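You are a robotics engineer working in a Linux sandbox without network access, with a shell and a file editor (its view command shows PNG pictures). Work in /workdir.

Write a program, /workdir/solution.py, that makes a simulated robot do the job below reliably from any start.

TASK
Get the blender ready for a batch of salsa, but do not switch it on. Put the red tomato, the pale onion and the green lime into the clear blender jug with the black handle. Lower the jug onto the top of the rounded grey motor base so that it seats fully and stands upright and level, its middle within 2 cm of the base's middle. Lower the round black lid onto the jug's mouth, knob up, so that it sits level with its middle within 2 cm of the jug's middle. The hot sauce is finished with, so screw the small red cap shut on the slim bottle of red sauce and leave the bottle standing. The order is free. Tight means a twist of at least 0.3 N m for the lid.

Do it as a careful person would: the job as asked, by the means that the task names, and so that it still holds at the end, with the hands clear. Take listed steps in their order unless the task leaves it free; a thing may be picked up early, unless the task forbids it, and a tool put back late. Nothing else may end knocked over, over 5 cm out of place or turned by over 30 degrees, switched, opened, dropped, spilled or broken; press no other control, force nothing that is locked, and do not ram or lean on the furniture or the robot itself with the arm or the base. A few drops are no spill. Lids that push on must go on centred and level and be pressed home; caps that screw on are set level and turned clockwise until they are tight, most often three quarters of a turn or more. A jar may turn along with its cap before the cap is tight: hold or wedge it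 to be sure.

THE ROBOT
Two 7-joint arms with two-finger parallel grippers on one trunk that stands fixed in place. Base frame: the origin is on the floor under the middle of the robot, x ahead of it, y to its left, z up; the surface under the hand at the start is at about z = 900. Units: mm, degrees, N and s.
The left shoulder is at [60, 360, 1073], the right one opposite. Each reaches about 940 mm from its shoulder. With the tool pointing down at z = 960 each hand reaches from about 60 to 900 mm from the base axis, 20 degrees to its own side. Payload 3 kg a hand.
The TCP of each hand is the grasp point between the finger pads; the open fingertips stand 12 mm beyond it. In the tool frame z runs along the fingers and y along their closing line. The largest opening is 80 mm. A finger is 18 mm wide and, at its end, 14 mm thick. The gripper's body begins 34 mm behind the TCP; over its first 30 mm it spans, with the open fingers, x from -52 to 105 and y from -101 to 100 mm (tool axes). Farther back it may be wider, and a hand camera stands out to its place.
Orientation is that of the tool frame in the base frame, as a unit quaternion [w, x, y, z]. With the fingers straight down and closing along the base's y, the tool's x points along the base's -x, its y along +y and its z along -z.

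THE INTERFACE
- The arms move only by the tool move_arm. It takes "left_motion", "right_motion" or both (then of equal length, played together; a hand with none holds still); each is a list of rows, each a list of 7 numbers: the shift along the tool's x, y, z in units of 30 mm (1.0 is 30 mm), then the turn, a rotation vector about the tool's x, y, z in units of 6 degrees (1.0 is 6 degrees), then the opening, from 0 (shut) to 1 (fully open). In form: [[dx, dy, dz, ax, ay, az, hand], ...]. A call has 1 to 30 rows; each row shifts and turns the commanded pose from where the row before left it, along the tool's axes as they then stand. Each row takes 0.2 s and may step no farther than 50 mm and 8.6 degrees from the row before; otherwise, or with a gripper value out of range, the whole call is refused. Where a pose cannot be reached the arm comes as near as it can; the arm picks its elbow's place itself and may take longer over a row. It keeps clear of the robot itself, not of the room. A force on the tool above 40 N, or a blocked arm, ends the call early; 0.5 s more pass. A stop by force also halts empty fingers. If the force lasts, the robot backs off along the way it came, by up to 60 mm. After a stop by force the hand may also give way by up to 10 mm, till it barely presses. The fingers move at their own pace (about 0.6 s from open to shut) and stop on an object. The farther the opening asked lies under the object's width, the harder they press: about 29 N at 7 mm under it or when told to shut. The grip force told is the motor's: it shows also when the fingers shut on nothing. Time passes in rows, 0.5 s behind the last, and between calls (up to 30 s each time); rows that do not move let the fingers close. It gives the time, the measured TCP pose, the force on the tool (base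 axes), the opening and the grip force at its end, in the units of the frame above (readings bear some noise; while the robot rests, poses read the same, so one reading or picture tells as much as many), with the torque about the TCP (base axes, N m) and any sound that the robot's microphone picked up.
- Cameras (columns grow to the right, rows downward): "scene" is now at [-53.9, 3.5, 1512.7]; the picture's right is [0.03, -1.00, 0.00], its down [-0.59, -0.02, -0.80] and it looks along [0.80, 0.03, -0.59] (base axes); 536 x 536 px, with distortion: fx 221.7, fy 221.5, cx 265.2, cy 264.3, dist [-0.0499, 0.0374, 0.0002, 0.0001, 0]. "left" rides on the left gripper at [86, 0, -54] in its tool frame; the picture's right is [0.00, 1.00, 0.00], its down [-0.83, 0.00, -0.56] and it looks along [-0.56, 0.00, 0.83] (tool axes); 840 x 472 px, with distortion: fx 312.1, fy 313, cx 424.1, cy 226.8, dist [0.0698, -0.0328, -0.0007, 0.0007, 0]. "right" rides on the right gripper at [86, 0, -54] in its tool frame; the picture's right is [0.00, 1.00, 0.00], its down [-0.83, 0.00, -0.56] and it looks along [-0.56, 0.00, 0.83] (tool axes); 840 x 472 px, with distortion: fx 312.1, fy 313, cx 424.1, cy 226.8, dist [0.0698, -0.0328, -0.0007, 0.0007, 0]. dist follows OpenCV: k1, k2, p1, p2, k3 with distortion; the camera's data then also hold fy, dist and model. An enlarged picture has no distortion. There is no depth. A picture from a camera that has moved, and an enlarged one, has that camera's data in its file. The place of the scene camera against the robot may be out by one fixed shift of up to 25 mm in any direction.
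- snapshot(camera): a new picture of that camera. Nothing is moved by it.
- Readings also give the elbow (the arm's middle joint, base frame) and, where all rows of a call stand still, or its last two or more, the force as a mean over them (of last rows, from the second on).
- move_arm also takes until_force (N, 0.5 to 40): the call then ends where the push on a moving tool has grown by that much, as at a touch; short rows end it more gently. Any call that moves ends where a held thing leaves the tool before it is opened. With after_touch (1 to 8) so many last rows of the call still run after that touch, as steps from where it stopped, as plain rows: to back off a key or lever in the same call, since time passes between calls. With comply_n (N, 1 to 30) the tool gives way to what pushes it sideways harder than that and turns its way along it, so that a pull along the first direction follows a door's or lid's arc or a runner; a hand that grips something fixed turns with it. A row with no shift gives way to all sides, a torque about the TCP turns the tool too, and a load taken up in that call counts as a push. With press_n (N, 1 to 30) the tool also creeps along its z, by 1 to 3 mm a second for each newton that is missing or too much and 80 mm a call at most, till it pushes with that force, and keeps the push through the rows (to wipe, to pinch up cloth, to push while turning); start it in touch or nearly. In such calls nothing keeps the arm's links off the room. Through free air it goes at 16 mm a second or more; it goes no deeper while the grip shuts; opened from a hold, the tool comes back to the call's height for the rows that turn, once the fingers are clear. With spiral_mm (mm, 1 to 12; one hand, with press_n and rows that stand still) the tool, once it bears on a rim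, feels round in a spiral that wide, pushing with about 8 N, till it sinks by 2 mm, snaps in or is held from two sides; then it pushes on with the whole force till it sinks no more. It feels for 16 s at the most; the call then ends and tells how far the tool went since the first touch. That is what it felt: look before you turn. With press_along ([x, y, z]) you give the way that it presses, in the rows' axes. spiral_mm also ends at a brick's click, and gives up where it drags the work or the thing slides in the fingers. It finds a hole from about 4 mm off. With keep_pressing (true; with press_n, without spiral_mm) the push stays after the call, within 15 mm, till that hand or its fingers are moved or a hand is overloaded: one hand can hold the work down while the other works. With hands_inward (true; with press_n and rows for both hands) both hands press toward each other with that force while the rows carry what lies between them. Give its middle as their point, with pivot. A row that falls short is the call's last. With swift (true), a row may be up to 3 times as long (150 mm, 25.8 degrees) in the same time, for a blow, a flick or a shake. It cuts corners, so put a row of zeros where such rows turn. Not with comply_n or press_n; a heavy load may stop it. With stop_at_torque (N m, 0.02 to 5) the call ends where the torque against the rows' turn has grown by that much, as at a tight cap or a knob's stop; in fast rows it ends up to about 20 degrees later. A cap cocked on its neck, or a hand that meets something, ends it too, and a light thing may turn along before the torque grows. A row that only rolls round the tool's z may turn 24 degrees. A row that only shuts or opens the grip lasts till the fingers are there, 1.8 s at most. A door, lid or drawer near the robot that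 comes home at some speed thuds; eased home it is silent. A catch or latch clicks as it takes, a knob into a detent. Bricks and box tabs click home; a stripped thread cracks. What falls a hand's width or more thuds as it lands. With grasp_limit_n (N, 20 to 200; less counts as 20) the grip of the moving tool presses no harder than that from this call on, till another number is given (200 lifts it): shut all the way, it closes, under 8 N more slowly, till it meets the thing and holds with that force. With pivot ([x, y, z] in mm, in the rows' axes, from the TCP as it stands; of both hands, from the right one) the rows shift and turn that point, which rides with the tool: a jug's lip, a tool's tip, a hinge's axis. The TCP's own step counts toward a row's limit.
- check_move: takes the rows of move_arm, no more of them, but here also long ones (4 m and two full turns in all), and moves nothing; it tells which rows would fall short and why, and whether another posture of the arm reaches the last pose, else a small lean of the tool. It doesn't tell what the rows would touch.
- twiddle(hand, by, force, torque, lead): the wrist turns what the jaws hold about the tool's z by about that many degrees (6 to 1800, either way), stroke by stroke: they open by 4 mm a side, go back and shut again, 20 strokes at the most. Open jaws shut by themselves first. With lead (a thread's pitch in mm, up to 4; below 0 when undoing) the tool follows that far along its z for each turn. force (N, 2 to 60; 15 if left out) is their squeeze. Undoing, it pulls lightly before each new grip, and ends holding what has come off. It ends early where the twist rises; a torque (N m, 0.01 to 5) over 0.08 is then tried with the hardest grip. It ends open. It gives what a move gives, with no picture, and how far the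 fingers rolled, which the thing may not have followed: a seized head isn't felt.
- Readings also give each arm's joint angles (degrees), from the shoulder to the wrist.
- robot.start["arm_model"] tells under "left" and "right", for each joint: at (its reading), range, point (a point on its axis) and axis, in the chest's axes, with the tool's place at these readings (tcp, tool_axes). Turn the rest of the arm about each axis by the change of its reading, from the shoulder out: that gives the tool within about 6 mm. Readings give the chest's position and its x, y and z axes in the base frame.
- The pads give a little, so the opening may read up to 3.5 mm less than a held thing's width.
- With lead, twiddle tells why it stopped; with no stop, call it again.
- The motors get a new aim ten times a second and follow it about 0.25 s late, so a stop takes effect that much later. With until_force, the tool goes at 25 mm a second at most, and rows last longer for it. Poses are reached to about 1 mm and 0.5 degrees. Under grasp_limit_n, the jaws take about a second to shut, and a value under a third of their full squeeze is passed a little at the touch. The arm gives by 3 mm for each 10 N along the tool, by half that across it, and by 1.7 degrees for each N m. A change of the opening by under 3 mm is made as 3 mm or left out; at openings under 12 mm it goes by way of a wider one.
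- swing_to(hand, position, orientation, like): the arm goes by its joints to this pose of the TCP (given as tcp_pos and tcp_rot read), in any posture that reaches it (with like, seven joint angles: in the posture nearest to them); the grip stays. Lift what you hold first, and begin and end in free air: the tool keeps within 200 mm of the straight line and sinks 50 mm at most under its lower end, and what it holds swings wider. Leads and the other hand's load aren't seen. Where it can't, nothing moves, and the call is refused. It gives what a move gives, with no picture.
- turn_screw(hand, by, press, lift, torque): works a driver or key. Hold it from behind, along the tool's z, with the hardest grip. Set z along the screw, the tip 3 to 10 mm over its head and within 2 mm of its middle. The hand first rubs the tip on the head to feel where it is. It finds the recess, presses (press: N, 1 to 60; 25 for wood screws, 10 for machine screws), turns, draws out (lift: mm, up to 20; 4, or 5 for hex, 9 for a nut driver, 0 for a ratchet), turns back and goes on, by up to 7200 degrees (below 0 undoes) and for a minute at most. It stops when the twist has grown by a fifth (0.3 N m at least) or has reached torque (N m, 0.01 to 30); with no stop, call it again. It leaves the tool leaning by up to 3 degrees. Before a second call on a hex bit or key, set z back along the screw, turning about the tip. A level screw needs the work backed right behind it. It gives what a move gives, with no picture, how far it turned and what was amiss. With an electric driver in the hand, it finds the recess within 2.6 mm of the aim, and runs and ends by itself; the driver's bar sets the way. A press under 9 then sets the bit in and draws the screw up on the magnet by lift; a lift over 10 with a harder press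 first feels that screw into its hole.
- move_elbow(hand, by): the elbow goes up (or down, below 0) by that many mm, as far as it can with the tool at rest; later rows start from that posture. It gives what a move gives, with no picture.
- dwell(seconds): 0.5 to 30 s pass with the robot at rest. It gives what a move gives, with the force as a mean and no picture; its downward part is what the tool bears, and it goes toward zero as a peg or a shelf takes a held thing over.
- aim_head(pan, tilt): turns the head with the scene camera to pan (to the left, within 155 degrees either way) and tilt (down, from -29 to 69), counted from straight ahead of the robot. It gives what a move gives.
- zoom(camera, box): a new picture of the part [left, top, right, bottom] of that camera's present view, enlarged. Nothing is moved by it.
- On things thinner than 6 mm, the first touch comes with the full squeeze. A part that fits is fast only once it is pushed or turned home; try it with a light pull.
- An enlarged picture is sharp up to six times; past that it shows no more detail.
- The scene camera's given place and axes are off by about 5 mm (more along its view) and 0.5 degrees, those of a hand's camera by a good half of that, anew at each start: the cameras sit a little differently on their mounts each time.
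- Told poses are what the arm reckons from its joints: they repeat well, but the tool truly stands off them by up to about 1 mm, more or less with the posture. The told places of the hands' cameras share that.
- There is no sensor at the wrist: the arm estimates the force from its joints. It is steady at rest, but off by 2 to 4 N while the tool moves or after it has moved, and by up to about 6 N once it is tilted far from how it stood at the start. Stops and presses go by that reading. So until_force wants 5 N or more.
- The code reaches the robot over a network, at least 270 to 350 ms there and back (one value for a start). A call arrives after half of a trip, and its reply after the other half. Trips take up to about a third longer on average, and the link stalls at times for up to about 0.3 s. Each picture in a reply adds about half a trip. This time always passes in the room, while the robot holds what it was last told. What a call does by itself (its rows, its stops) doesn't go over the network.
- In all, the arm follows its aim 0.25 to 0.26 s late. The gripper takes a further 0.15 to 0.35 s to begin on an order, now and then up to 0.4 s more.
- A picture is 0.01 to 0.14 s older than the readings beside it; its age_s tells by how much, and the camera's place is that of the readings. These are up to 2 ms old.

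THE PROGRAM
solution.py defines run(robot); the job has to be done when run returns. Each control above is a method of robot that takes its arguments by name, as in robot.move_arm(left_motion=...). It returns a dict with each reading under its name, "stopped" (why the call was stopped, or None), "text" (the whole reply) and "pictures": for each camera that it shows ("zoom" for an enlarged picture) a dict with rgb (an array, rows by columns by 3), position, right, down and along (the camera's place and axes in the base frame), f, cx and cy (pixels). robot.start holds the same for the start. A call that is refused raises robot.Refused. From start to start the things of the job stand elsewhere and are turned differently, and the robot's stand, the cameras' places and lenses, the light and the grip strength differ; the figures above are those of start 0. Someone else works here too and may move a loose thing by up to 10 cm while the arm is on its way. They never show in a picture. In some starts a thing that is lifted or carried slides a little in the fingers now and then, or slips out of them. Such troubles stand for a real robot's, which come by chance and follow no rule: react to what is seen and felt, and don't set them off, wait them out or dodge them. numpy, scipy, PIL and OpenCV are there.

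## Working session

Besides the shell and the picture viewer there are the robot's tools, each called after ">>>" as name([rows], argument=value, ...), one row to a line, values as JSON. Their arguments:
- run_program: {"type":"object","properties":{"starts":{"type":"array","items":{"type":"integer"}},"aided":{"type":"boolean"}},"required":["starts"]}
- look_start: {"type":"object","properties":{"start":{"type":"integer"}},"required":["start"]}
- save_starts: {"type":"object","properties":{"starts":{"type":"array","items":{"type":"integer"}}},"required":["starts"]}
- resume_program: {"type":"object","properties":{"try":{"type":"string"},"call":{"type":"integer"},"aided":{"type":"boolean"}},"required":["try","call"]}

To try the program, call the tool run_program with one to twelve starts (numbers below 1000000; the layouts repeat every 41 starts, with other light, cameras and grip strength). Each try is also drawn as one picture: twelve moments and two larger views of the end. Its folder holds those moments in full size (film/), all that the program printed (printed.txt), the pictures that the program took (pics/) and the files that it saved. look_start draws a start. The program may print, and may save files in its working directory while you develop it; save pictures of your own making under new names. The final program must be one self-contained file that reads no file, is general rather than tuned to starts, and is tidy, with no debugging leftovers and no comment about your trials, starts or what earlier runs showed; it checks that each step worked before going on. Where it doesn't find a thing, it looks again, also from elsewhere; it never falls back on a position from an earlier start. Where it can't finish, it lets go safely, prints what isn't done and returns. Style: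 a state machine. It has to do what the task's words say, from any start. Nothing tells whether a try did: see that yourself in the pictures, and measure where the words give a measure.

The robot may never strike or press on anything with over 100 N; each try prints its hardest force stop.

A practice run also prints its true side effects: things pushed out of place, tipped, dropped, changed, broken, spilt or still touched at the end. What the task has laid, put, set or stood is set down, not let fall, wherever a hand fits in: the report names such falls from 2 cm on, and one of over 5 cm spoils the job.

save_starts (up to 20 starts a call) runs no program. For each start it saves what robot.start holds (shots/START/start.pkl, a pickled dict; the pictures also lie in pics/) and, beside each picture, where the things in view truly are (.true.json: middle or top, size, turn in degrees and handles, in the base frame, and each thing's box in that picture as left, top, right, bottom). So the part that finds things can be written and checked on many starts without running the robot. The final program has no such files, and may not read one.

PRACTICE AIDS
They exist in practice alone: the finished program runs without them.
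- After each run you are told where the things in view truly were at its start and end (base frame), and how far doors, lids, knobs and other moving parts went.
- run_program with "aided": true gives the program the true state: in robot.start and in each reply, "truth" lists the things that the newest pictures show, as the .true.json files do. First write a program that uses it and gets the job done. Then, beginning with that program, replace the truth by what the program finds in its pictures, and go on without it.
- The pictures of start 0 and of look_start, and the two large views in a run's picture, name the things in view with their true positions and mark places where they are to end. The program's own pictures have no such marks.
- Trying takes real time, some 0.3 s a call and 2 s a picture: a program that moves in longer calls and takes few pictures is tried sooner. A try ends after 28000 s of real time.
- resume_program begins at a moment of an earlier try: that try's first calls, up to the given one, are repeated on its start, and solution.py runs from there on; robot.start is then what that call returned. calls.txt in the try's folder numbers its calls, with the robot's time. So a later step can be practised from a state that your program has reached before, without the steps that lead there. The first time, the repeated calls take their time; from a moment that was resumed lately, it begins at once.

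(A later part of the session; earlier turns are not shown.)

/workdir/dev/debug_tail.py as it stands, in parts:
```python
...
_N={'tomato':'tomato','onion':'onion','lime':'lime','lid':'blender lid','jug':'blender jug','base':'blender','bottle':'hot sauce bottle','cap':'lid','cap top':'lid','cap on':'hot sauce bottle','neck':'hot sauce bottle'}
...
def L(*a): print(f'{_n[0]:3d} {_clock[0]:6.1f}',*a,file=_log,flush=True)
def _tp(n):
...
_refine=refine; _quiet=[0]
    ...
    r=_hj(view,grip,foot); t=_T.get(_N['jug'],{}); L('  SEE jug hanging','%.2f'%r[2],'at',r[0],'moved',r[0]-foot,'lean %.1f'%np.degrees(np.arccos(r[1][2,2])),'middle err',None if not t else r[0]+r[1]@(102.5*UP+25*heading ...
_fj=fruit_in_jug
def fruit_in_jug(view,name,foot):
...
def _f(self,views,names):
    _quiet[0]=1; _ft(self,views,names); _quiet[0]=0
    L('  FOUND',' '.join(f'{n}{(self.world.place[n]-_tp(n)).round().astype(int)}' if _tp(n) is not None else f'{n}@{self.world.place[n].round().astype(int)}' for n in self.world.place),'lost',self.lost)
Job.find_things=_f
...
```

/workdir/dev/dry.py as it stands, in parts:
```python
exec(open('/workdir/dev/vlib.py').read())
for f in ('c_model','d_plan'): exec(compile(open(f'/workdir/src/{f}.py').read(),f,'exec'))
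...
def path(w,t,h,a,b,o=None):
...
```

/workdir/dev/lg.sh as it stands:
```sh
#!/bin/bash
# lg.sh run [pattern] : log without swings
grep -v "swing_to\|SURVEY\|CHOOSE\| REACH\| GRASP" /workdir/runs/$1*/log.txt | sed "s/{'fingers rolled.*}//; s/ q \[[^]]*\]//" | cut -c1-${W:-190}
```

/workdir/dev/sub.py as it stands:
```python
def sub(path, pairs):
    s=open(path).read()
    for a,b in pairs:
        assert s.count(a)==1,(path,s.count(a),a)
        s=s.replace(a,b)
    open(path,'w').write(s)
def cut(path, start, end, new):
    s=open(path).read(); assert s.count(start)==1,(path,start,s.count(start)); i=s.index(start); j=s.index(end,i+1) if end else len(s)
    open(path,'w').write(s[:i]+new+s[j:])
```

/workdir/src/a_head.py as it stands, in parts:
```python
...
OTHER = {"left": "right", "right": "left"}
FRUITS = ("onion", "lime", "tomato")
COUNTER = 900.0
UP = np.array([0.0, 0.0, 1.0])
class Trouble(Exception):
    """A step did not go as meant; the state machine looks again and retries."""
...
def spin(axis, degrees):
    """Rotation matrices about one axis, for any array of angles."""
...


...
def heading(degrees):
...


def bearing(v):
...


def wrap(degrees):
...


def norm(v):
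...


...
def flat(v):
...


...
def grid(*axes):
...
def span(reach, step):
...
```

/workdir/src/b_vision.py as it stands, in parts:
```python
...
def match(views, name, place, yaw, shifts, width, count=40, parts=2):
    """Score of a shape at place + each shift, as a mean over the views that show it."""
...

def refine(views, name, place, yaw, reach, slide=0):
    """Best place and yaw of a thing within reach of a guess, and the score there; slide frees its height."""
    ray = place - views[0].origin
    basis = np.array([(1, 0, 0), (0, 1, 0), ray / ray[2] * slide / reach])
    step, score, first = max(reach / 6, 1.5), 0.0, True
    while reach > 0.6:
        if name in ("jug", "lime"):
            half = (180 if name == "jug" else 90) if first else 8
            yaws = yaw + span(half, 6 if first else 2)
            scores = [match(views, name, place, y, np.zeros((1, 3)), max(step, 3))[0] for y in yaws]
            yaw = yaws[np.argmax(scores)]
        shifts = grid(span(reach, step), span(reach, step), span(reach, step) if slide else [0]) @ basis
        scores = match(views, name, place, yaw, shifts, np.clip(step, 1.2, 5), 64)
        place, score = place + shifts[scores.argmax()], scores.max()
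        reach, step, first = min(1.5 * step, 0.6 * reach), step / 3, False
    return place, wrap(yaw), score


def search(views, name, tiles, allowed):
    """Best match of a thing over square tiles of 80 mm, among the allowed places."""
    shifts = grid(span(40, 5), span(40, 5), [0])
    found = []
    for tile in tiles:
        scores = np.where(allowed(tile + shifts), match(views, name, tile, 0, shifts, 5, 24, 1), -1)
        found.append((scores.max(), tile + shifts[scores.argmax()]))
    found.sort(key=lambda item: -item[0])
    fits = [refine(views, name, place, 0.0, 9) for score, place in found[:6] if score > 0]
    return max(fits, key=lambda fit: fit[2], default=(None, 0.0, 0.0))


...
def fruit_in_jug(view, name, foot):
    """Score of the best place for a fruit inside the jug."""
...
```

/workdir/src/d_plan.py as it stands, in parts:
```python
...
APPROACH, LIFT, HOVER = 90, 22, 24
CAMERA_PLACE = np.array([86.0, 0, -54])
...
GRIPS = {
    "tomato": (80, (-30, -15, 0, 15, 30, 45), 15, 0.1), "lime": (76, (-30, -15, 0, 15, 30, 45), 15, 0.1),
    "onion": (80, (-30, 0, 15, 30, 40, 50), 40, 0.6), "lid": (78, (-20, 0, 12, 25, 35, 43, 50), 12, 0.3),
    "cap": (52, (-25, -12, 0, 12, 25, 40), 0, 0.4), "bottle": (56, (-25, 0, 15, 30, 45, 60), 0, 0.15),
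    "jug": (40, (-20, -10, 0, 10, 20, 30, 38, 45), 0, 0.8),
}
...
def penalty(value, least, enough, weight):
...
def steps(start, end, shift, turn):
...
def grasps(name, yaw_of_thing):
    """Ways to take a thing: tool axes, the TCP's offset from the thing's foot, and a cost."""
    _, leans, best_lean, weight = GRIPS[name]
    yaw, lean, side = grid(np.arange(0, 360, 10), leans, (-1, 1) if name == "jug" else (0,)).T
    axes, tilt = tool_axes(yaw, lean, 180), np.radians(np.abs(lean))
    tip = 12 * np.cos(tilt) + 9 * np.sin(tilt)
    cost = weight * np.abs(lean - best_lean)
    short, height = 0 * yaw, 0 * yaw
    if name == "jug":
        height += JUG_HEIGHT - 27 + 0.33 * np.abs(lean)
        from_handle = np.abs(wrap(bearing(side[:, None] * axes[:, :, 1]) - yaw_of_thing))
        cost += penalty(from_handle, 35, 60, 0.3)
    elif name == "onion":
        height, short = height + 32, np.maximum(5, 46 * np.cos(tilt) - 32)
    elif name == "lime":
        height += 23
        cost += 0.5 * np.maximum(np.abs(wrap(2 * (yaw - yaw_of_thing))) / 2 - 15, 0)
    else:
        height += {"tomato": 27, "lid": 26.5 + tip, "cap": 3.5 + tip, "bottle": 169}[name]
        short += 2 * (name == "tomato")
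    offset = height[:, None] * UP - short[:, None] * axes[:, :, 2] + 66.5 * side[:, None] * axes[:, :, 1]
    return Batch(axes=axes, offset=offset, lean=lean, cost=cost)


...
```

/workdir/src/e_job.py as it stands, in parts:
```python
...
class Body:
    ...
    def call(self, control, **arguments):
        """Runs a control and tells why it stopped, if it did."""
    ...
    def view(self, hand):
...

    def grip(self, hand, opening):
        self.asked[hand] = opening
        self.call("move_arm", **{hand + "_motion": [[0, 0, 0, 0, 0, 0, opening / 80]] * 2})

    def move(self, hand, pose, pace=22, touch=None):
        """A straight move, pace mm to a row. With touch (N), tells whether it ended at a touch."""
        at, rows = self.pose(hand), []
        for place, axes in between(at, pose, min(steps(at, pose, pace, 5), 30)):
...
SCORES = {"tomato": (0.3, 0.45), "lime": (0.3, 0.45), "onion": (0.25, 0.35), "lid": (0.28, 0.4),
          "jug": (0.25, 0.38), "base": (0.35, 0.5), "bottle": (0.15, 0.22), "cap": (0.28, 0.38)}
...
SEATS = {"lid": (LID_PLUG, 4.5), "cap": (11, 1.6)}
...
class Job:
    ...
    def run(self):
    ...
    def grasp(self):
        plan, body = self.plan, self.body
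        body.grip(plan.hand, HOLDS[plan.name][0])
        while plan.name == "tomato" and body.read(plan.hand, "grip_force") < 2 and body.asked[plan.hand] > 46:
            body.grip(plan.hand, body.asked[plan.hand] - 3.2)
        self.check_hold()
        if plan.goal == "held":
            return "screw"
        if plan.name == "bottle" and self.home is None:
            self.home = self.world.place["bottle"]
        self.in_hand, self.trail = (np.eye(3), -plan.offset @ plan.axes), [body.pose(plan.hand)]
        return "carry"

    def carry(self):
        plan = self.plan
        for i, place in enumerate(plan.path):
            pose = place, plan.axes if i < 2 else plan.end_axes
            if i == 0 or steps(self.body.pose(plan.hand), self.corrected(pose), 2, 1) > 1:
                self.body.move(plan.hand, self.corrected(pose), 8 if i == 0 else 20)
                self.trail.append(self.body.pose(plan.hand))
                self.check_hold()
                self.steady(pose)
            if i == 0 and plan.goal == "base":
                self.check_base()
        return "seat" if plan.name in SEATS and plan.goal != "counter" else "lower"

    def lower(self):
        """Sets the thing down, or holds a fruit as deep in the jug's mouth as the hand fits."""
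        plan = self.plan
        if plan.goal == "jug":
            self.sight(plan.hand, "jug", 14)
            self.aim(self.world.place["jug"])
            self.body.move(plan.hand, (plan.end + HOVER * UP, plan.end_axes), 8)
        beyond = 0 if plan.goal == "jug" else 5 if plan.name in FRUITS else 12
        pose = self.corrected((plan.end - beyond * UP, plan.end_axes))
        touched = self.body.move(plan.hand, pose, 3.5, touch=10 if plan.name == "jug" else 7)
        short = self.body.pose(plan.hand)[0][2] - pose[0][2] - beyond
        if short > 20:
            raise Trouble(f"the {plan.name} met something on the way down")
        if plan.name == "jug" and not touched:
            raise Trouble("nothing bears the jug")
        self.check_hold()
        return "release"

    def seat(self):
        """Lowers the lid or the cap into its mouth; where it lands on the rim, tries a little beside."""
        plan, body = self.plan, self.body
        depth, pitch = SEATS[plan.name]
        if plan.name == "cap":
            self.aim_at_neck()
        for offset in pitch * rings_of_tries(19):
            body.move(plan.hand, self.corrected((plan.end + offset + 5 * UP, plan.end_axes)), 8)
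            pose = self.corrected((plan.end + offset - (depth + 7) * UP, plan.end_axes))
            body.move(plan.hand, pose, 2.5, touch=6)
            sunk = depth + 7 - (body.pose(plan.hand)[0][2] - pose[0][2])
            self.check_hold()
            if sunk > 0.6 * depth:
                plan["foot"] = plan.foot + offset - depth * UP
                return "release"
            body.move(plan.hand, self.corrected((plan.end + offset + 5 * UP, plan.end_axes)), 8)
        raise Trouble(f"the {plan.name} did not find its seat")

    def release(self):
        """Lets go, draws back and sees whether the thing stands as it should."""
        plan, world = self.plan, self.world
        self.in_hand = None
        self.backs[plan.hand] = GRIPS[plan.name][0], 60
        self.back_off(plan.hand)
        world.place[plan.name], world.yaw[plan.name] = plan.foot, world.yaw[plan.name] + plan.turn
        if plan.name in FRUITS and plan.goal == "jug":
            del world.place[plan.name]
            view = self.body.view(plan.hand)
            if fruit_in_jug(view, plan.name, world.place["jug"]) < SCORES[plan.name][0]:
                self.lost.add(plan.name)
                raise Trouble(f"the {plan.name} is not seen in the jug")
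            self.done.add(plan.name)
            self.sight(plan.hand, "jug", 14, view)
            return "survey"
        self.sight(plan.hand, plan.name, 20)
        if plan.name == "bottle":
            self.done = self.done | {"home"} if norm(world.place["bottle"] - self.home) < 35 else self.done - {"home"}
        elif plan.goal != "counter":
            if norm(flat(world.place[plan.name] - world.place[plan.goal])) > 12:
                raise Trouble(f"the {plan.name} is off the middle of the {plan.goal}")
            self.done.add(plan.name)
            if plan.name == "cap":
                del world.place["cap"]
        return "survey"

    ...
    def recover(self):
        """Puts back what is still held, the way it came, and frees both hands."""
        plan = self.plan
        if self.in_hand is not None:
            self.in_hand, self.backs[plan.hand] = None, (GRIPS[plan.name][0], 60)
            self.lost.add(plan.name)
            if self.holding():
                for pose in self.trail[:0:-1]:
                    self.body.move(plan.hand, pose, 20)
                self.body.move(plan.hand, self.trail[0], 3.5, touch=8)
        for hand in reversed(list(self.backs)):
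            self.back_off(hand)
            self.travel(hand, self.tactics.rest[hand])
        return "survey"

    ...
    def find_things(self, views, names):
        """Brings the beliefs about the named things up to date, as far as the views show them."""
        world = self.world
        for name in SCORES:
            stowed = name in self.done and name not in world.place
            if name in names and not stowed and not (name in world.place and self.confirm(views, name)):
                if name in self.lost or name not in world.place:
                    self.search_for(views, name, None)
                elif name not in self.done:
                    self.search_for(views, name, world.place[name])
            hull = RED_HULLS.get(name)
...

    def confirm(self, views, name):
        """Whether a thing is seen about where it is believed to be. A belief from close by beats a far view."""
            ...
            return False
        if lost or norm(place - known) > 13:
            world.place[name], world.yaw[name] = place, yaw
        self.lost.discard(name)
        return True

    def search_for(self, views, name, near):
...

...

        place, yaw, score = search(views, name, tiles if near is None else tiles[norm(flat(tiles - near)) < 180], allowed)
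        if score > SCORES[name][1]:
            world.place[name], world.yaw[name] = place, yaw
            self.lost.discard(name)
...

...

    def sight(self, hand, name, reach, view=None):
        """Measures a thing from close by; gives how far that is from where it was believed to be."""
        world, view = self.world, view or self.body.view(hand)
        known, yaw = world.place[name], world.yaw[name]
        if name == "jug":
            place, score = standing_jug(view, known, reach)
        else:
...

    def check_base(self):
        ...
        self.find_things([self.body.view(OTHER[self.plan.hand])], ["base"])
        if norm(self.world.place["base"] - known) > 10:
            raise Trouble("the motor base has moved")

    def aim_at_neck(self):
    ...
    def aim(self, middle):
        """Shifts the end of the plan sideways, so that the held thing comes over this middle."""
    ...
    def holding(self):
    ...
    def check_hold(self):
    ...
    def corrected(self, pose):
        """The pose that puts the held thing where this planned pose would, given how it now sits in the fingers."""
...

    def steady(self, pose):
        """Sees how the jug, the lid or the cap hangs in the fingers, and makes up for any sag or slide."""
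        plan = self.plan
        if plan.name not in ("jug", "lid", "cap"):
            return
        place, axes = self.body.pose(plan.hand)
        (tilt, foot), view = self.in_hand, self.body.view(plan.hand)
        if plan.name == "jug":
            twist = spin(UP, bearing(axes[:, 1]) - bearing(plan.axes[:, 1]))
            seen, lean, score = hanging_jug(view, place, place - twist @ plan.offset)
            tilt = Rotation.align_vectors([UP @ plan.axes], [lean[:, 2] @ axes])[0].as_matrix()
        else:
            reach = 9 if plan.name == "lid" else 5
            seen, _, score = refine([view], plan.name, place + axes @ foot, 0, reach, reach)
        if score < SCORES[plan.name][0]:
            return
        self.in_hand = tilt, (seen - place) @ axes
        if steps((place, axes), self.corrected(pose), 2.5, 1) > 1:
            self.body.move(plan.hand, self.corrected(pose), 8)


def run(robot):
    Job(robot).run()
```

```bash
cd /workdir; cat > /tmp/ed.py <<'EOF'
import sys; sys.path.insert(0,'/workdir/dev')
from sub import sub,cut
B='/workdir/src/b_vision.py'; D='/workdir/src/d_plan.py'; E='/workdir/src/e_job.py'; T='/workdir/dev/debug_tail.py'
cut(B,'def refine(','def search(','''def refine(views, name, place, yaw, reach):
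    """Best place and yaw of a thing within reach of a guess, and the score there."""
    step, score, first = max(reach / 6, 1.5), 0.0, True
    while reach > 0.6:
        if name in ("jug", "lime"):
            half = (180 if name == "jug" else 90) if first else 8
            yaws = yaw + span(half, 6 if first else 2)
            scores = [match(views, name, place, y, np.zeros((1, 3)), max(step, 3))[0] for y in yaws]
            yaw = yaws[np.argmax(scores)]
        shifts = grid(span(reach, step), span(reach, step), [0])
        scores = match(views, name, place, yaw, shifts, np.clip(step, 1.2, 5), 64)
        place, score = place + shifts[scores.argmax()], scores.max()
        reach, step, first = min(1.5 * step, 0.6 * reach), step / 3, False
    return place, wrap(yaw), score


def slide_in_fingers(view, name, foot):
    """How far a held thing hangs lower than believed, and the score there."""
    drops = np.arange(-6, 18, 0.5)
    scores = match([view], name, foot, 0, -drops[:, None] * UP, 2, 64)
    return drops[scores.argmax()], scores.max()


''')
sub(D,[('''        from_handle = np.abs(wrap(bearing(side[:, None] * axes[:, :, 1]) - yaw_of_thing))
        cost += penalty(from_handle, 35, 60, 0.3)
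''','''        pinch = 66.5 * side[:, None] * axes[:, :, 1]
        cost += penalty(np.abs(wrap(bearing(pinch) - yaw_of_thing)), 35, 60, 0.3)
        cost += penalty(np.abs(wrap(bearing(pinch + axes @ CAMERA_PLACE) - yaw_of_thing)), 22, 40, 0.6)
''')])
sub(E,[('''    def grip(self, hand, opening):
        self.asked[hand] = opening
        self.call("move_arm", **{hand + "_motion": [[0, 0, 0, 0, 0, 0, opening / 80]] * 2})
''','''    def grip(self, hand, opening):
        """Drives the fingers to an opening; asks again if a thing that shifts between them ends the call."""
        self.asked[hand] = opening
        for _ in range(3):
            if not self.call("move_arm", **{hand + "_motion": [[0, 0, 0, 0, 0, 0, opening / 80]] * 2}):
                break
'''),
('"grip_force") < 2 and','"grip_force") < 2.4 and'),
('''[body.pose(plan.hand)]
        return "carry"''','''[body.pose(plan.hand)]
        return "carry"'''),
('''                self.trail.append(self.body.pose(plan.hand))
                self.check_hold()
                self.steady(pose)
            if i == 0 and plan.goal == "base":
                self.check_base()
''','''                self.trail.append(pose)
                self.check_hold()
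                self.steady(pose)
            if plan.goal == "base" and i in (0, 3):
                self.check_base()
'''),
('''        if plan.goal == "jug":
            self.sight(plan.hand, "jug", 14)
            self.aim(self.world.place["jug"])
            self.body.move(plan.hand, (plan.end + HOVER * UP, plan.end_axes), 8)
        beyond''','''        hover = plan.end + HOVER * UP, plan.end_axes
        if plan.goal == "jug":
            self.aim_at_mouth()
        elif self.steady(hover):
            self.steady(hover)
        beyond'''),
('''            body.move(plan.hand, pose, 2.5, touch=6)
            sunk = depth + 7 - (body.pose(plan.hand)[0][2] - pose[0][2])
            self.check_hold()
''','''            touched = body.move(plan.hand, pose, 2.5, touch=6)
            sunk = depth + 10 - (body.pose(plan.hand)[0][2] - pose[0][2])
            self.check_hold()
            if not touched:
                self.lost.add(plan.goal)
                raise Trouble(f"nothing bears the {plan.name}")
'''),
('(depth + 7) * UP','(depth + 10) * UP'),
('''            view = self.body.view(plan.hand)
            if fruit_in_jug(view, plan.name, world.place["jug"]) < SCORES[plan.name][0]:''','''            if fruit_in_jug(self.body.view(plan.hand), plan.name, world.place["jug"]) < SCORES[plan.name][0]:'''),
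('''            self.sight(plan.hand, "jug", 14, view)
''',''),
('self.sight(plan.hand, plan.name, 20)','self.sight(plan.hand, plan.name, 26 if plan.name == "jug" else 20)'),
('world.place[plan.goal])) > 12:','world.place[plan.goal])) > 11:'),
('''            self.in_hand, self.backs[plan.hand] = None, (GRIPS[plan.name][0], 60)
            self.lost.add(plan.name)
            if self.holding():
                for pose in self.trail[:0:-1]:
                    self.body.move(plan.hand, pose, 20)
                self.body.move(plan.hand, self.trail[0], 3.5, touch=8)
''','''            self.lost.add(plan.name)
            while self.trail and self.holding():
                place, axes = self.corrected(self.trail.pop())
                if self.trail:
                    self.body.move(plan.hand, (place, axes), 20)
                else:
                    self.body.move(plan.hand, (place - 5 * UP, axes), 3.5, touch=8)
            self.in_hand, self.backs[plan.hand] = None, (GRIPS[plan.name][0], 60)
'''),
('''            stowed = name in self.done and name not in world.place
            if name in names and not stowed and not''','''            stowed = name in self.done and name not in world.place
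            covered = name == "base" and self.on_base()
            if name in names and not stowed and not covered and not'''),
('''        if lost or norm(place - known) > 13:
            world.place[name], world.yaw[name] = place, yaw
        self.lost.discard(name)
        return True
''','''        if lost:
            world.place[name], world.yaw[name] = place, yaw
            self.lost.discard(name)
        return True

    def on_base(self):
        """Whether the jug stands on the base, and so hides the hub by which the base is known."""
        carried = self.in_hand is not None and self.plan.name == "jug"
        return not carried and self.world.place.get("jug", 0 * UP)[2] > COUNTER + 50
'''),
('''        if score > SCORES[name][1]:
            world.place''','''        if score > SCORES[name][1] and (near is None or norm(place - near) > 15):
            world.place'''),
('def sight(self, hand, name, reach, view=None):','def sight(self, hand, name, reach):'),
('world, view = self.world, view or self.body.view(hand)','world, view = self.world, self.body.view(hand)'),
('standing_jug(view, known, reach)','standing_jug(view, known, reach, not self.done.isdisjoint(FRUITS))'),
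('''        if norm(self.world.place["base"] - known) > 10:
            raise Trouble("the motor base has moved")
''','''        if norm(self.world.place["base"] - known) > 0:
            raise Trouble("the motor base has moved")

    def aim_at_mouth(self):
        """With a fruit over the jug, makes sure that the jug is there: by its rim, or else by the idle hand's view."""
        plan, known = self.plan, self.world.place["jug"]
        place, score = standing_jug(self.body.view(plan.hand), known, 7, True)
        if score > 0.2:
            self.world.place["jug"] = (known + place) / 2
            self.aim(self.world.place["jug"])
        elif not self.confirm([self.body.view(OTHER[plan.hand])], "jug"):
            self.lost.add("jug")
            raise Trouble("the jug is not where it was expected")
'''),
])
cut(E,'    def steady(self, pose):','def run(robot)','''    def steady(self, pose):
        """Sees how the jug, the lid or the cap hangs in the fingers; tells whether it made up for a sag or a slide."""
        plan = self.plan
        place, axes = self.body.pose(plan.hand)
        if plan.name == "jug":
            offset = spin(UP, bearing(axes[:, 1]) - bearing(plan.axes[:, 1])) @ plan.offset
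            foot, axis, score = hanging_jug(self.body.view(plan.hand), place - flat(offset), offset[2])
            tilt = Rotation.align_vectors([UP @ plan.axes], [axis @ axes])[0]
            if score > 0.35 and np.degrees(tilt.magnitude()) < 30:
                self.in_hand = tilt.as_matrix(), (foot - place) @ axes
        elif plan.name in SEATS:
            foot = place + axes @ self.in_hand[1]
            drop, score = slide_in_fingers(self.body.view(plan.hand), plan.name, foot)
            if score > 0.4 and abs(drop) > 4:
                self.in_hand = np.eye(3), (foot - drop * UP - place) @ axes
        askew = steps((place, axes), self.corrected(pose), 3.5, 1.5) > 1
        if askew:
            self.body.move(plan.hand, self.corrected(pose), 8)
        return askew


''')
cut(T,'def refine(','_fj=fruit_in_jug','''def refine(views,name,place,yaw,reach):
    r=_refine(views,name,place,yaw,reach)
    if not _quiet[0]:
        t=_tp(name); L('  SEE',name,'%.2f'%r[2],'at',r[0],'moved',r[0]-place,'err',None if t is None else r[0]-t,'tilt',_T.get(_N[name],{}).get('tilt'))
    else: _sc.append('%s %.2f'%(name,r[2]) if reach==10 else '')
    return r
_sc=[]
_sl=slide_in_fingers
def slide_in_fingers(view,name,foot):
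    r=_sl(view,name,foot); t=_tp(name); L('  SEE slide',name,'%.2f'%r[1],'drop',r[0],'belief err',None if t is None else foot-t,'tilt',_T.get(_N[name],{}).get('tilt')); return r
_sj=standing_jug
def standing_jug(view,foot,reach,filled):
    r=_sj(view,foot,reach,filled); t=_tp('jug'); L('  SEE jug rim','F' if filled else 'E','%.2f'%r[1],'at',r[0],'moved',r[0]-foot,'err',None if t is None else r[0]-t,'tilt',_T.get(_N['jug'],{}).get('tilt')); return r
_hj=hanging_jug
def hanging_jug(view,middle,drop):
    r=_hj(view,middle,drop); t=_T.get(_N['jug'],{}); R=Rotation.from_rotvec(np.cross(UP,r[1])).as_matrix(); L('  SEE jug hanging','%.2f'%r[2],'at',r[0],'lean %.1f'%np.degrees(np.arccos(r[1][2])),'middle err',None if not t else r[0]+R@(102.5*UP+25*heading(t['yaw']))-t['centre'],'tilt',t.get('tilt')); return r
''')
sub(T,[("""'lost',self.lost)""","""'lost',self.lost); L('  CONF',' '.join(x for x in _sc if x)); _sc.clear()""")])
EOF
python3 /tmp/ed.py && dev/build.sh && grep -n "refine(" dev/*.py | grep -v debug_tail | grep -c slide; time dev/par.sh dev/dry.py 0 1 2 3 8 18 20 24 32 33
```

```text
1589 solution.py
0
 0 jug:r21/-10[11] oni:r36/40[21] lim:r37/-15[11] tom:r36/0[11] lid:r21/25[11] bot>:r38/-25[11] cap:r36/-25[11] hold:r10[21] bot:r32/30[11]  52s
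 1 cap:r29/-25[11] hold:l42[21] jug:l27/0[21] oni:r29/30[21] lim:r64/45[21] tom:r31/30[11] lid:r15/12[21]  36s
 2 jug:l29/-20[21] oni:r38/40[21] lim:r39/0[11] tom:r34/15[11] lid:r60/-20[21] cap:r29/-25[11] hold:l7[21]  19s
 3 jug:r40/-20[11] oni:r42/15[11] lim:r33/0[21] tom:r40/0[11] lid:r43/35[21] bot>:l12/0[11] cap:r39/-25[11] hold:r10[31] bot:r4/0[11]  33s
 8 jug>:l87/0[11] jug:r43/30[11] oni:r43/30[11] lim:r66/-15[11] tom:r36/15[11] lid:r28/43[11] bot>:r10/0[11] cap:r27/-12[11] hold:l8[11] bot:r5/0[11]  84s
18 jug>:l73/0[11] jug:r50/45[11] oni:r66/15[12] lim:r130/15[12] tom:r60/0[12] lid:r105/50[1X] cap:r46/-25[11] hold:l7[21]  48s
20 cap:r74/-25[11] hold:r23[11] jug:l24/-10[21] oni:l39/40[12] lim:r40/0[21] tom:r35/0[11] lid:r30/25[22]  50s
24 jug:l18/0[X1] oni:l34/40[21] lim:l40/15[21] tom:l34/-15[21] lid:l17/0[11] cap:r24/0[11] hold:r25[12]  26s
32 jug>:l108/0[31] jug:l48/30[12] oni:l49/40[12] lim:l56/15[12] tom:l59/30[12] lid:l60/43[12] cap:l26/-12[11] hold:r7[11]  26s
33 cap:r29/25[11] hold:l29[11] jug:r45/38[21] oni:r39/40[11] lim:r93/-15[22] tom:r44/15[11] lid:r34/50[11]  27s
real	3m52.722s
user	6m38.660s
sys	0m1.972s
```

>>> run_program(starts=[0,1,2,4,5], aided=true)

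```text
start 0: the program ran to its end; ended at 564 s after 269 calls; force stops 0; side effects: none; picture: runs/020_start0/film.png
truly, at the start (base frame, mm): tomato middle [522.0, -209.0, 925.0], turned 128.0 degrees; blender jug middle [663.0, 152.0, 1003.0], turned -90.0 degrees; onion middle [499.0, 9.0, 939.0], turned -109.0 degrees; lime middle [491.0, -109.0, 923.0], turned -28.0 degrees; blender middle [706.0, -102.0, 975.0], turned -101.0 degrees; blender lid middle [495.0, 204.0, 919.0], turned 97.0 degrees; hot sauce bottle middle [815.0, -246.0, 991.0], turned 56.0 degrees; microwave time dial middle [483.0, 362.0, 1057.0], turned to 0.0 degrees (shut 0.0, open 330.0)
truly, at the end (base frame, mm): tomato middle [692.0, -66.0, 1162.0], turned -5.0 degrees; blender jug middle [683.0, -113.0, 1153.0], turned -132.0 degrees; onion middle [681.0, -107.0, 1119.0], turned 78.0 degrees; lime middle [736.0, -85.0, 1132.0], turned 131.0 degrees; blender middle [706.0, -102.0, 975.0], turned -101.0 degrees; blender lid middle [698.0, -95.0, 1262.0], turned 106.0 degrees; hot sauce bottle middle [815.0, -246.0, 991.0], turned 56.0 degrees; microwave time dial middle [483.0, 362.0, 1057.0], turned to 0.0 degrees (shut 0.0, open 330.0)
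truly, parts that move: microwave time dial turns from 0 (shut) to 330 (open) degrees: 0 at the start, 0 to 0 on the way, 0 at the end; blender drive turns from 0 (shut) to 180 (open) degrees: -0 at the start, -0 to -0 on the way, -0 at the end; blender speed dial turns from 0 (shut) to 120 (open) degrees: 0 at the start, 0 to 0 on the way, 0 at the end; microwave start button slides from 0 (shut) to 2 (open) mm: -0 at the start, -0 to -0 on the way, -0 at the end; microwave stop button slides from 0 (shut) to 2 (open) mm: -0 at the start, -0 to -0 on the way, -0 at the end; microwave door turns from 0 (shut) to 100 (open) degrees: 0 at the start, 0 to 0 on the way, 0 at the end; microwave turntable turns from 0 (shut) to 90 (open) degrees: 0 at the start, 0 to 0 on the way, 0 at the end; right steel cupboard sliding door slides from 0 (shut) to 440 (open) mm: 0 at the start, 0 to 0 on the way, 0 at the end
reach: the bottle is not where it was expected
reach: the bottle is not where it was expected
reach: the bottle is not where it was expected
reach: the bottle is not where it was expected
reach: the bottle is not where it was expected
reach: the bottle is not where it was expected
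reach: the bottle is not where it was expected
carry: the motor base has moved
carry: the motor base has moved
reach: the jug is not where it was expected
Not done: the cap is not on the bottle; the cap is not screwed tight.

start 1: the program ran to its end; ended at 419 s after 203 calls; force stops 0; side effects: none; picture: runs/020_start1/film.png
truly, at the start (base frame, mm): tomato middle [425.0, -241.0, 925.0], turned -66.0 degrees; blender jug middle [797.0, 130.0, 1003.0], turned -90.0 degrees; onion middle [404.0, -11.0, 939.0], turned -176.0 degrees; lime middle [478.0, -122.0, 923.0], turned 122.0 degrees; blender middle [620.0, -90.0, 975.0], turned -90.0 degrees; blender lid middle [514.0, 198.0, 919.0], turned 134.0 degrees; hot sauce bottle middle [597.0, -217.0, 991.0], turned -92.0 degrees; blender drive middle [620.0, -90.0, 1046.0], turned to -0.0 degrees (shut 0.0, open 180.0); blender speed dial middle [527.0, -90.0, 985.0], turned to 0.0 degrees (shut 0.0, open 120.0); microwave time dial middle [433.0, 361.0, 1057.0], turned to 0.0 degrees (shut 0.0, open 330.0)
truly, at the end (base frame, mm): tomato middle [615.0, -63.0, 1160.0], turned -172.0 degrees; blender jug middle [591.0, -93.0, 1153.0], turned -178.0 degrees; onion middle [632.0, -90.0, 1121.0], turned 34.0 degrees; lime middle [578.0, -95.0, 1129.0], turned -63.0 degrees; blender middle [620.0, -90.0, 975.0], turned -90.0 degrees; blender lid middle [616.0, -92.0, 1262.0], turned 121.0 degrees; hot sauce bottle middle [597.0, -216.0, 991.0], turned -101.0 degrees; microwave time dial middle [433.0, 361.0, 1057.0], turned to 0.0 degrees (shut 0.0, open 330.0); lid middle [597.0, -216.0, 1077.0], turned -20.0 degrees
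truly, parts that move: blender drive turns from 0 (shut) to 180 (open) degrees: -0 at the start, -0 to -0 on the way, -0 at the end; blender speed dial turns from 0 (shut) to 120 (open) degrees: 0 at the start, 0 to 0 on the way, 0 at the end; microwave time dial turns from 0 (shut) to 330 (open) degrees: 0 at the start, 0 to 0 on the way, 0 at the end; microwave start button slides from 0 (shut) to 2 (open) mm: -0 at the start, -0 to -0 on the way, -0 at the end; microwave stop button slides from 0 (shut) to 2 (open) mm: -0 at the start, -0 to -0 on the way, -0 at the end; microwave door turns from 0 (shut) to 100 (open) degrees: 0 at the start, 0 to 0 on the way, 0 at the end; right steel cupboard sliding door slides from 0 (shut) to 440 (open) mm: 0 at the start, 0 to 0 on the way, 0 at the end; microwave turntable turns from 0 (shut) to 90 (open) degrees: 0 at the start, 0 to 0 on the way, 0 at the end
The blender is ready and the sauce is shut.

start 2: the program ran to its end; ended at 454 s after 225 calls; force stops 0; side effects: none; picture: runs/020_start2/film.png
truly, at the start (base frame, mm): tomato middle [458.0, -250.0, 925.0], turned 164.0 degrees; blender jug middle [864.0, 96.0, 1003.0], turned -90.0 degrees; onion middle [455.0, 1.0, 939.0], turned -18.0 degrees; lime middle [464.0, -118.0, 923.0], turned -161.0 degrees; blender middle [643.0, -15.0, 975.0], turned -172.0 degrees; blender lid middle [690.0, 227.0, 919.0], turned 74.0 degrees; hot sauce bottle middle [656.0, -225.0, 991.0], turned 105.0 degrees; microwave time dial middle [483.0, 362.0, 1057.0], turned to 0.0 degrees (shut 0.0, open 330.0); blender drive middle [643.0, -15.0, 1046.0], turned to -2.2 degrees (shut 0.0, open 180.0)
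truly, at the end (base frame, mm): tomato middle [642.0, -19.0, 1178.0], turned -34.0 degrees; blender jug middle [627.0, -38.0, 1153.0], turned -140.0 degrees; onion middle [626.0, -11.0, 1119.0], turned 77.0 degrees; lime middle [677.0, -30.0, 1142.0], turned 11.0 degrees; blender middle [643.0, -15.0, 975.0], turned -172.0 degrees; blender lid middle [648.0, -19.0, 1262.0], turned 67.0 degrees; hot sauce bottle middle [657.0, -225.0, 991.0], turned 102.0 degrees; microwave time dial middle [483.0, 362.0, 1057.0], turned to 0.0 degrees (shut 0.0, open 330.0)
truly, parts that move: microwave time dial turns from 0 (shut) to 330 (open) degrees: 0 at the start, 0 to 0 on the way, 0 at the end; blender drive turns from 0 (shut) to 180 (open) degrees: -2.2 at the start, -2.2 to -2.2 on the way, -2.2 at the end; blender speed dial turns from 0 (shut) to 120 (open) degrees: 0 at the start, 0 to 0 on the way, 0 at the end; microwave start button slides from 0 (shut) to 2 (open) mm: -0 at the start, -0 to -0 on the way, -0 at the end; microwave stop button slides from 0 (shut) to 2 (open) mm: -0 at the start, -0 to -0 on the way, -0 at the end; right steel cupboard sliding door slides from 0 (shut) to 440 (open) mm: 0 at the start, 0 to 0 on the way, 0 at the end; microwave turntable turns from 0 (shut) to 90 (open) degrees: 0 at the start, 0 to 0 on the way, 0 at the end; microwave door turns from 0 (shut) to 100 (open) degrees: 0 at the start, 0 to 0 on the way, 0 at the end
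carry: stopped in row 17 (right hand): the held thing left the tool; the commanded pose is now the measured one
reach: swing_to was refused: it found no way there; nothing moved
The blender is ready and the sauce is shut.

start 4: the program ran to its end; ended at 534 s after 248 calls; force stops 0; side effects: none; picture: runs/020_start4/film.png
truly, at the start (base frame, mm): tomato middle [544.0, -231.0, 925.0], turned -29.0 degrees; blender jug middle [633.0, 187.0, 1003.0], turned -90.0 degrees; onion middle [444.0, 58.0, 939.0], turned 157.0 degrees; lime middle [469.0, -58.0, 923.0], turned -149.0 degrees; blender middle [726.0, -57.0, 975.0], turned -82.0 degrees; blender lid middle [454.0, 204.0, 919.0], turned 176.0 degrees; hot sauce bottle middle [565.0, -119.0, 991.0], turned -120.0 degrees; microwave time dial middle [433.0, 362.0, 1057.0], turned to 0.0 degrees (shut 0.0, open 330.0); microwave start button middle [442.0, 340.0, 949.0], slid to -0.0 (shut 0.0, open 2.0); microwave stop button middle [442.0, 384.0, 949.0], slid to -0.0 (shut 0.0, open 2.0); blender speed dial middle [634.0, -69.0, 985.0], turned to 0.0 degrees (shut 0.0, open 120.0); blender drive middle [726.0, -57.0, 1046.0], turned to -0.0 degrees (shut 0.0, open 180.0)
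truly, at the end (base frame, mm): tomato middle [751.0, -67.0, 1165.0], turned 37.0 degrees; blender jug middle [734.0, -80.0, 1153.0], turned -67.0 degrees; onion middle [715.0, -76.0, 1119.0], turned -15.0 degrees; lime middle [736.0, -22.0, 1134.0], turned -40.0 degrees; blender middle [726.0, -57.0, 975.0], turned -82.0 degrees; blender lid middle [724.0, -57.0, 1262.0], turned 155.0 degrees; hot sauce bottle middle [563.0, -121.0, 991.0], turned -115.0 degrees; microwave time dial middle [433.0, 362.0, 1057.0], turned to 0.0 degrees (shut 0.0, open 330.0)
truly, parts that move: microwave time dial turns from 0 (shut) to 330 (open) degrees: 0 at the start, 0 to 0 on the way, 0 at the end; microwave start button slides from 0 (shut) to 2 (open) mm: -0 at the start, -0 to -0 on the way, -0 at the end; microwave stop button slides from 0 (shut) to 2 (open) mm: -0 at the start, -0 to -0 on the way, -0 at the end; blender speed dial turns from 0 (shut) to 120 (open) degrees: 0 at the start, 0 to 0 on the way, 0 at the end; blender drive turns from 0 (shut) to 180 (open) degrees: -0 at the start, -0 to -0 on the way, -0 at the end; microwave door turns from 0 (shut) to 100 (open) degrees: 0 at the start, 0 to 0 on the way, 0 at the end; microwave turntable turns from 0 (shut) to 90 (open) degrees: 0 at the start, 0 to 0 on the way, 0 at the end; right steel cupboard sliding door slides from 0 (shut) to 440 (open) mm: 0 at the start, 0 to 0 on the way, 0 at the end
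reach: the bottle has moved
The blender is ready and the sauce is shut.

start 5: the program ran to its end; ended at 595 s after 269 calls; force stops 0; side effects: tomato broken; picture: runs/020_start5/film.png
truly, at the start (base frame, mm): tomato middle [402.0, -164.0, 925.0], turned -137.0 degrees; blender jug middle [865.0, 87.0, 1003.0], turned -90.0 degrees; onion middle [438.0, 109.0, 939.0], turned 127.0 degrees; lime middle [401.0, -26.0, 923.0], turned -130.0 degrees; blender middle [660.0, 100.0, 975.0], turned -9.0 degrees; blender lid middle [462.0, 276.0, 919.0], turned 77.0 degrees; hot sauce bottle middle [530.0, -223.0, 991.0], turned -3.0 degrees; blender drive middle [660.0, 100.0, 1046.0], turned to -0.6 degrees (shut 0.0, open 180.0); microwave time dial middle [433.0, 411.0, 1057.0], turned to 0.0 degrees (shut 0.0, open 330.0); blender speed dial middle [645.0, 9.0, 985.0], turned to 0.0 degrees (shut 0.0, open 120.0)
truly, at the end (base frame, mm): tomato middle [663.0, 130.0, 1160.0], turned 83.0 degrees; blender jug middle [660.0, 75.0, 1153.0], turned -89.0 degrees; onion middle [636.0, 100.0, 1119.0], turned 21.0 degrees; lime middle [697.0, 95.0, 1137.0], turned 117.0 degrees; blender middle [660.0, 100.0, 975.0], turned -9.0 degrees; blender lid middle [659.0, 99.0, 1262.0], turned 86.0 degrees; hot sauce bottle middle [531.0, -226.0, 991.0], turned 3.0 degrees; microwave time dial middle [433.0, 411.0, 1057.0], turned to 0.0 degrees (shut 0.0, open 330.0); lid middle [531.0, -226.0, 1077.0], turned -1.0 degrees
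truly, parts that move: blender drive turns from 0 (shut) to 180 (open) degrees: -0.6 at the start, -0.6 to -0.6 on the way, -0.6 at the end; microwave time dial turns from 0 (shut) to 330 (open) degrees: 0 at the start, 0 to 0 on the way, 0 at the end; blender speed dial turns from 0 (shut) to 120 (open) degrees: 0 at the start, 0 to 0 on the way, 0 at the end; microwave start button slides from 0 (shut) to 2 (open) mm: -0 at the start, -0 to -0 on the way, -0 at the end; microwave stop button slides from 0 (shut) to 2 (open) mm: -0 at the start, -0 to -0 on the way, -0 at the end; microwave door turns from 0 (shut) to 100 (open) degrees: 0 at the start, 0 to 0 on the way, 0 at the end; right steel cupboard sliding door slides from 0 (shut) to 440 (open) mm: 0 at the start, 0 to 0 on the way, 0 at the end; microwave turntable turns from 0 (shut) to 90 (open) degrees: 0 at the start, 0 to 0 on the way, 0 at the end
reach: the bottle is not where it was expected
screw: the left hand fell short of its pose
screw: the left hand fell short of its pose
The blender is ready and the sauce is shut.
```

```bash
cd /workdir; W=200 dev/lg.sh 020_start0 | grep -v move_arm | sed -n '1,34p'; echo ...;  W=200 dev/lg.sh 020_start0 | grep -v move_arm | grep -B6 -A3 "motor base has\|the jug is not where" 
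```

```text
  0    0.0 ORIENT
  4    6.7 room [ 415. -297.    0.] 0.2 {'left': array([-0.9,  1.1, -1.2]), 'right': array([-0.3, -1.7,  0.4])}
  4    6.7   SEARCH tomato 4 0.67 [ 520.4 -207.7  900. ] true [ 522. -209.  900.]
  4    6.7   SEARCH lime 4 0.75 [ 488.6 -108.5  900. ] true [ 491. -109.  900.]
  4    6.7   SEARCH onion 4 0.52 [494.    9.1 900. ] true [499.   9. 900.]
  4    6.7   SEARCH lid 4 0.76 [489.5 204.6 900. ] true [495. 204. 900.]
  4    6.7   SEARCH jug 4 0.60 [659.6 179.  900. ] true [663. 177. 900.]
  4    6.7   SEARCH base 4 0.88 [701.8 -98.9 900. ] true [ 706. -102.  900.]
  4    6.7   SEARCH bottle 4 0.35 [ 810.5 -242.7  900. ] true [ 815. -246.  900.]
  4    6.7   SEARCH cap 4 0.57 [ 747.  -248.2  900. ] true None
  4    6.7   FOUND tomato[-2  1  0] lime[-2  0  0] onion[-5  0  0] lid[-5  1  0] jug[-3  2  0] base[-4  3  0] bottle[-4  3  0] cap@[ 747 -248  900] lost set()
  4    6.7   CONF 
  4    6.7 PLAN cap bottle -> counter right cost 47 lean 15.0 place [ 810.5 -242.7 1069. ] end [ 463.5 -167.8 1069. ] cpu 15
  8   44.1   SEE bottle 0.26 at [ 826.3 -253.1  900. ] moved [ 15.8 -10.4   0. ] err [11.3 -7.1  0. ] tilt 0
  8   44.1 TROUBLE reach the bottle is not where it was expected
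  8   44.1 RECOVER
 13   51.1   FOUND tomato[-2  1  0] lime[-2  0  0] onion[-5  0  0] lid[-5  1  0] jug[-3  2  0] base[-4  3  0] bottle[-2  2  0] cap@[ 747 -248  900] lost set()
 13   51.1   CONF tomato 0.62 tomato 0.74 lime 0.75 lime 0.78 onion 0.51 onion 0.56 lid 0.82 lid 0.72 jug 0.73 jug 0.54 base 0.90 base 0.94 bottle 0.30 bottle 0.51 cap 0.01 cap 0.82
 13   51.1 PLAN cap bottle -> counter right cost 39 lean 15.0 place [ 812.9 -243.9 1069. ] end [ 603.8 -247.3 1069. ] cpu 4
 17   64.7   SEE bottle 0.25 at [ 829.8 -245.7  900. ] moved [16.9 -1.8  0. ] err [14.8  0.3  0. ] tilt 0
 17   64.7 TROUBLE reach the bottle is not where it was expected
 17   64.7 RECOVER
 22   72.5   FOUND tomato[-2  1  0] lime[-2  0  0] onion[-5  0  0] lid[-5  1  0] jug[-3  2  0] base[-4  3  0] bottle[-2  3  0] cap@[ 747 -248  900] lost set()
 22   72.5   CONF tomato 0.62 tomato 0.74 lime 0.75 lime 0.78 onion 0.50 onion 0.55 lid 0.81 lid 0.71 jug 0.74 jug 0.53 base 0.90 base 0.94 bottle 0.31 bottle 0.51 cap 0.00 cap 0.81
 22   72.5 PLAN cap bottle -> counter right cost 45 lean 15.0 place [ 812.6 -243.5 1069. ] end [ 463.8 -247.8 1069. ] cpu 6
 26   87.3   SEE bottle 0.25 at [ 829.4 -246.1  900. ] moved [16.9 -2.6  0. ] err [14.4 -0.1  0. ] tilt 0
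 26   87.3 TROUBLE reach the bottle is not where it was expected
 26   87.3 RECOVER
 31   95.0   FOUND tomato[-2  1  0] lime[-2  0  0] onion[-5  0  0] lid[-5  1  0] jug[-3  2  0] base[-4  3  0] bottle[-2  2  0] cap@[ 747 -248  900] lost set()
 31   95.0   CONF tomato 0.63 tomato 0.74 lime 0.76 lime 0.78 onion 0.50 onion 0.55 lid 0.82 lid 0.70 jug 0.74 jug 0.54 base 0.90 base 0.94 bottle 0.31 bottle 0.51 cap 0.00 cap 0.81
 31   95.0 PLAN cap bottle -> counter right cost 38 lean 15.0 place [ 812.6 -243.9 1069. ] end [ 663.8 -247.1 1069. ] cpu 5
 35  109.5   SEE bottle 0.27 at [ 828.9 -241.8  900. ] moved [16.3  2.1  0. ] err [13.9  4.2  0. ] tilt 0
 35  109.5 TROUBLE reach the bottle is not where it was expected
 35  109.5 RECOVER
...
 75  199.8   SEE jug rim E 0.48 at [661.9 177.3 900. ] moved [-0.7  0.   0. ] err [-1.1  0.3  0. ] tilt 0
 76  202.2 CARRY
 78  203.8   SEE jug hanging 0.64 at [637.4 184.3 912.5] lean 8.4 middle err [-0.8 -0.4  0.6] tilt 8
 80  205.8   SEARCH base 1 0.52 [ 645.4 -223.   900. ] true [ 706. -102.  900.]
 80  205.8   FOUND tomato[-2  1  0] lime[-2  0  0] onion[-5  0  0] lid[-5  1  0] jug[ -1   0 -21] base[ -61 -121    0] bottle[-2  3  0] cap@[ 747 -248  900] lost set()
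 80  205.8   CONF base 0.02
 80  205.8 TROUBLE carry the motor base has moved
 80  205.8 RECOVER
 89  220.8   FOUND tomato[-2  1  0] lime[-2  0  0] onion[-5  0  0] lid[-5  1  0] jug[-4  4  0] base[ -61 -121    0] bottle[-2  3  0] cap@[ 747 -248  900] lost set()
 89  220.8   CONF tomato 0.62 tomato 0.74 lime 0.75 lime 0.78 onion 0.51 onion 0.55 lid 0.82 lid 0.71 jug 0.74 jug 0.50 base 0.52 base 0.06 bottle 0.31 bottle 0.51 cap 0.00 cap 0.81
--
102  246.7   CONF base 0.53
104  250.7   SEE jug hanging 0.63 at [ 529.1   43.4 1074.4] lean 2.0 middle err [-2.2  1.6  2.5] tilt 0
107  256.1   SEE jug hanging 0.59 at [ 646.6 -219.6 1070.8] lean 2.9 middle err [ 0.1 -0.5  1.2] tilt 3
109  257.9   SEARCH base 1 0.89 [698.5 -94.4 900. ] true [ 706. -102.  900.]
109  257.9   FOUND tomato[-2  1  0] lime[-2  0  0] onion[-5  0  0] lid[-5  1  0] jug[  19  401 -172] base[-8  8  0] bottle[-2  3  0] cap[-3  2  0] lost set()
109  257.9   CONF base 0.33
109  257.9 TROUBLE carry the motor base has moved
109  257.9 RECOVER
120  280.4   FOUND tomato[-2  1  0] lime[-2  0  0] onion[-5  0  0] lid[-5  1  0] jug[-4  3  0] base[-8  8  0] bottle[-2  3  0] cap@[ 747 -248  900] lost set()
120  280.4   CONF tomato 0.63 tomato 0.74 lime 0.75 lime 0.78 onion 0.50 onion 0.55 lid 0.82 lid 0.73 jug 0.74 jug 0.49 base 0.90 base 0.94 bottle 0.31 bottle 0.51 cap 0.00 cap 0.82
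120  280.4 PLAN cap jug -> base right cost 21 lean -10.0 place [ 598.   193.7 1081.3] end [ 666.2  -36.2 1231.3] cpu 5
124  292.7   SEE jug rim E 0.53 at [666.5 178.7 900. ] moved [ 3.  -3.4  0. ] err [-1.1 -0.2  0. ] tilt 0
126  296.5   SEE jug rim E -0.00 at [680.8 193.9 900. ] moved [14.3 15.2  0. ] err [ 5.2 81.   0. ] tilt 0
126  296.5 TROUBLE reach the jug is not where it was expected
126  296.5 RECOVER
133  306.7   SEARCH jug 2 0.67 [672.4 115.6 900. ] true [675.6 112.9 900. ]
133  306.7   FOUND tomato[-2  1  0] lime[-2  0  0] onion[-5  0  0] lid[-5  1  0] jug[-3  3  0] base[-8  8  0] bottle[-2  3  0] cap@[ 747 -248  900] lost set()
```

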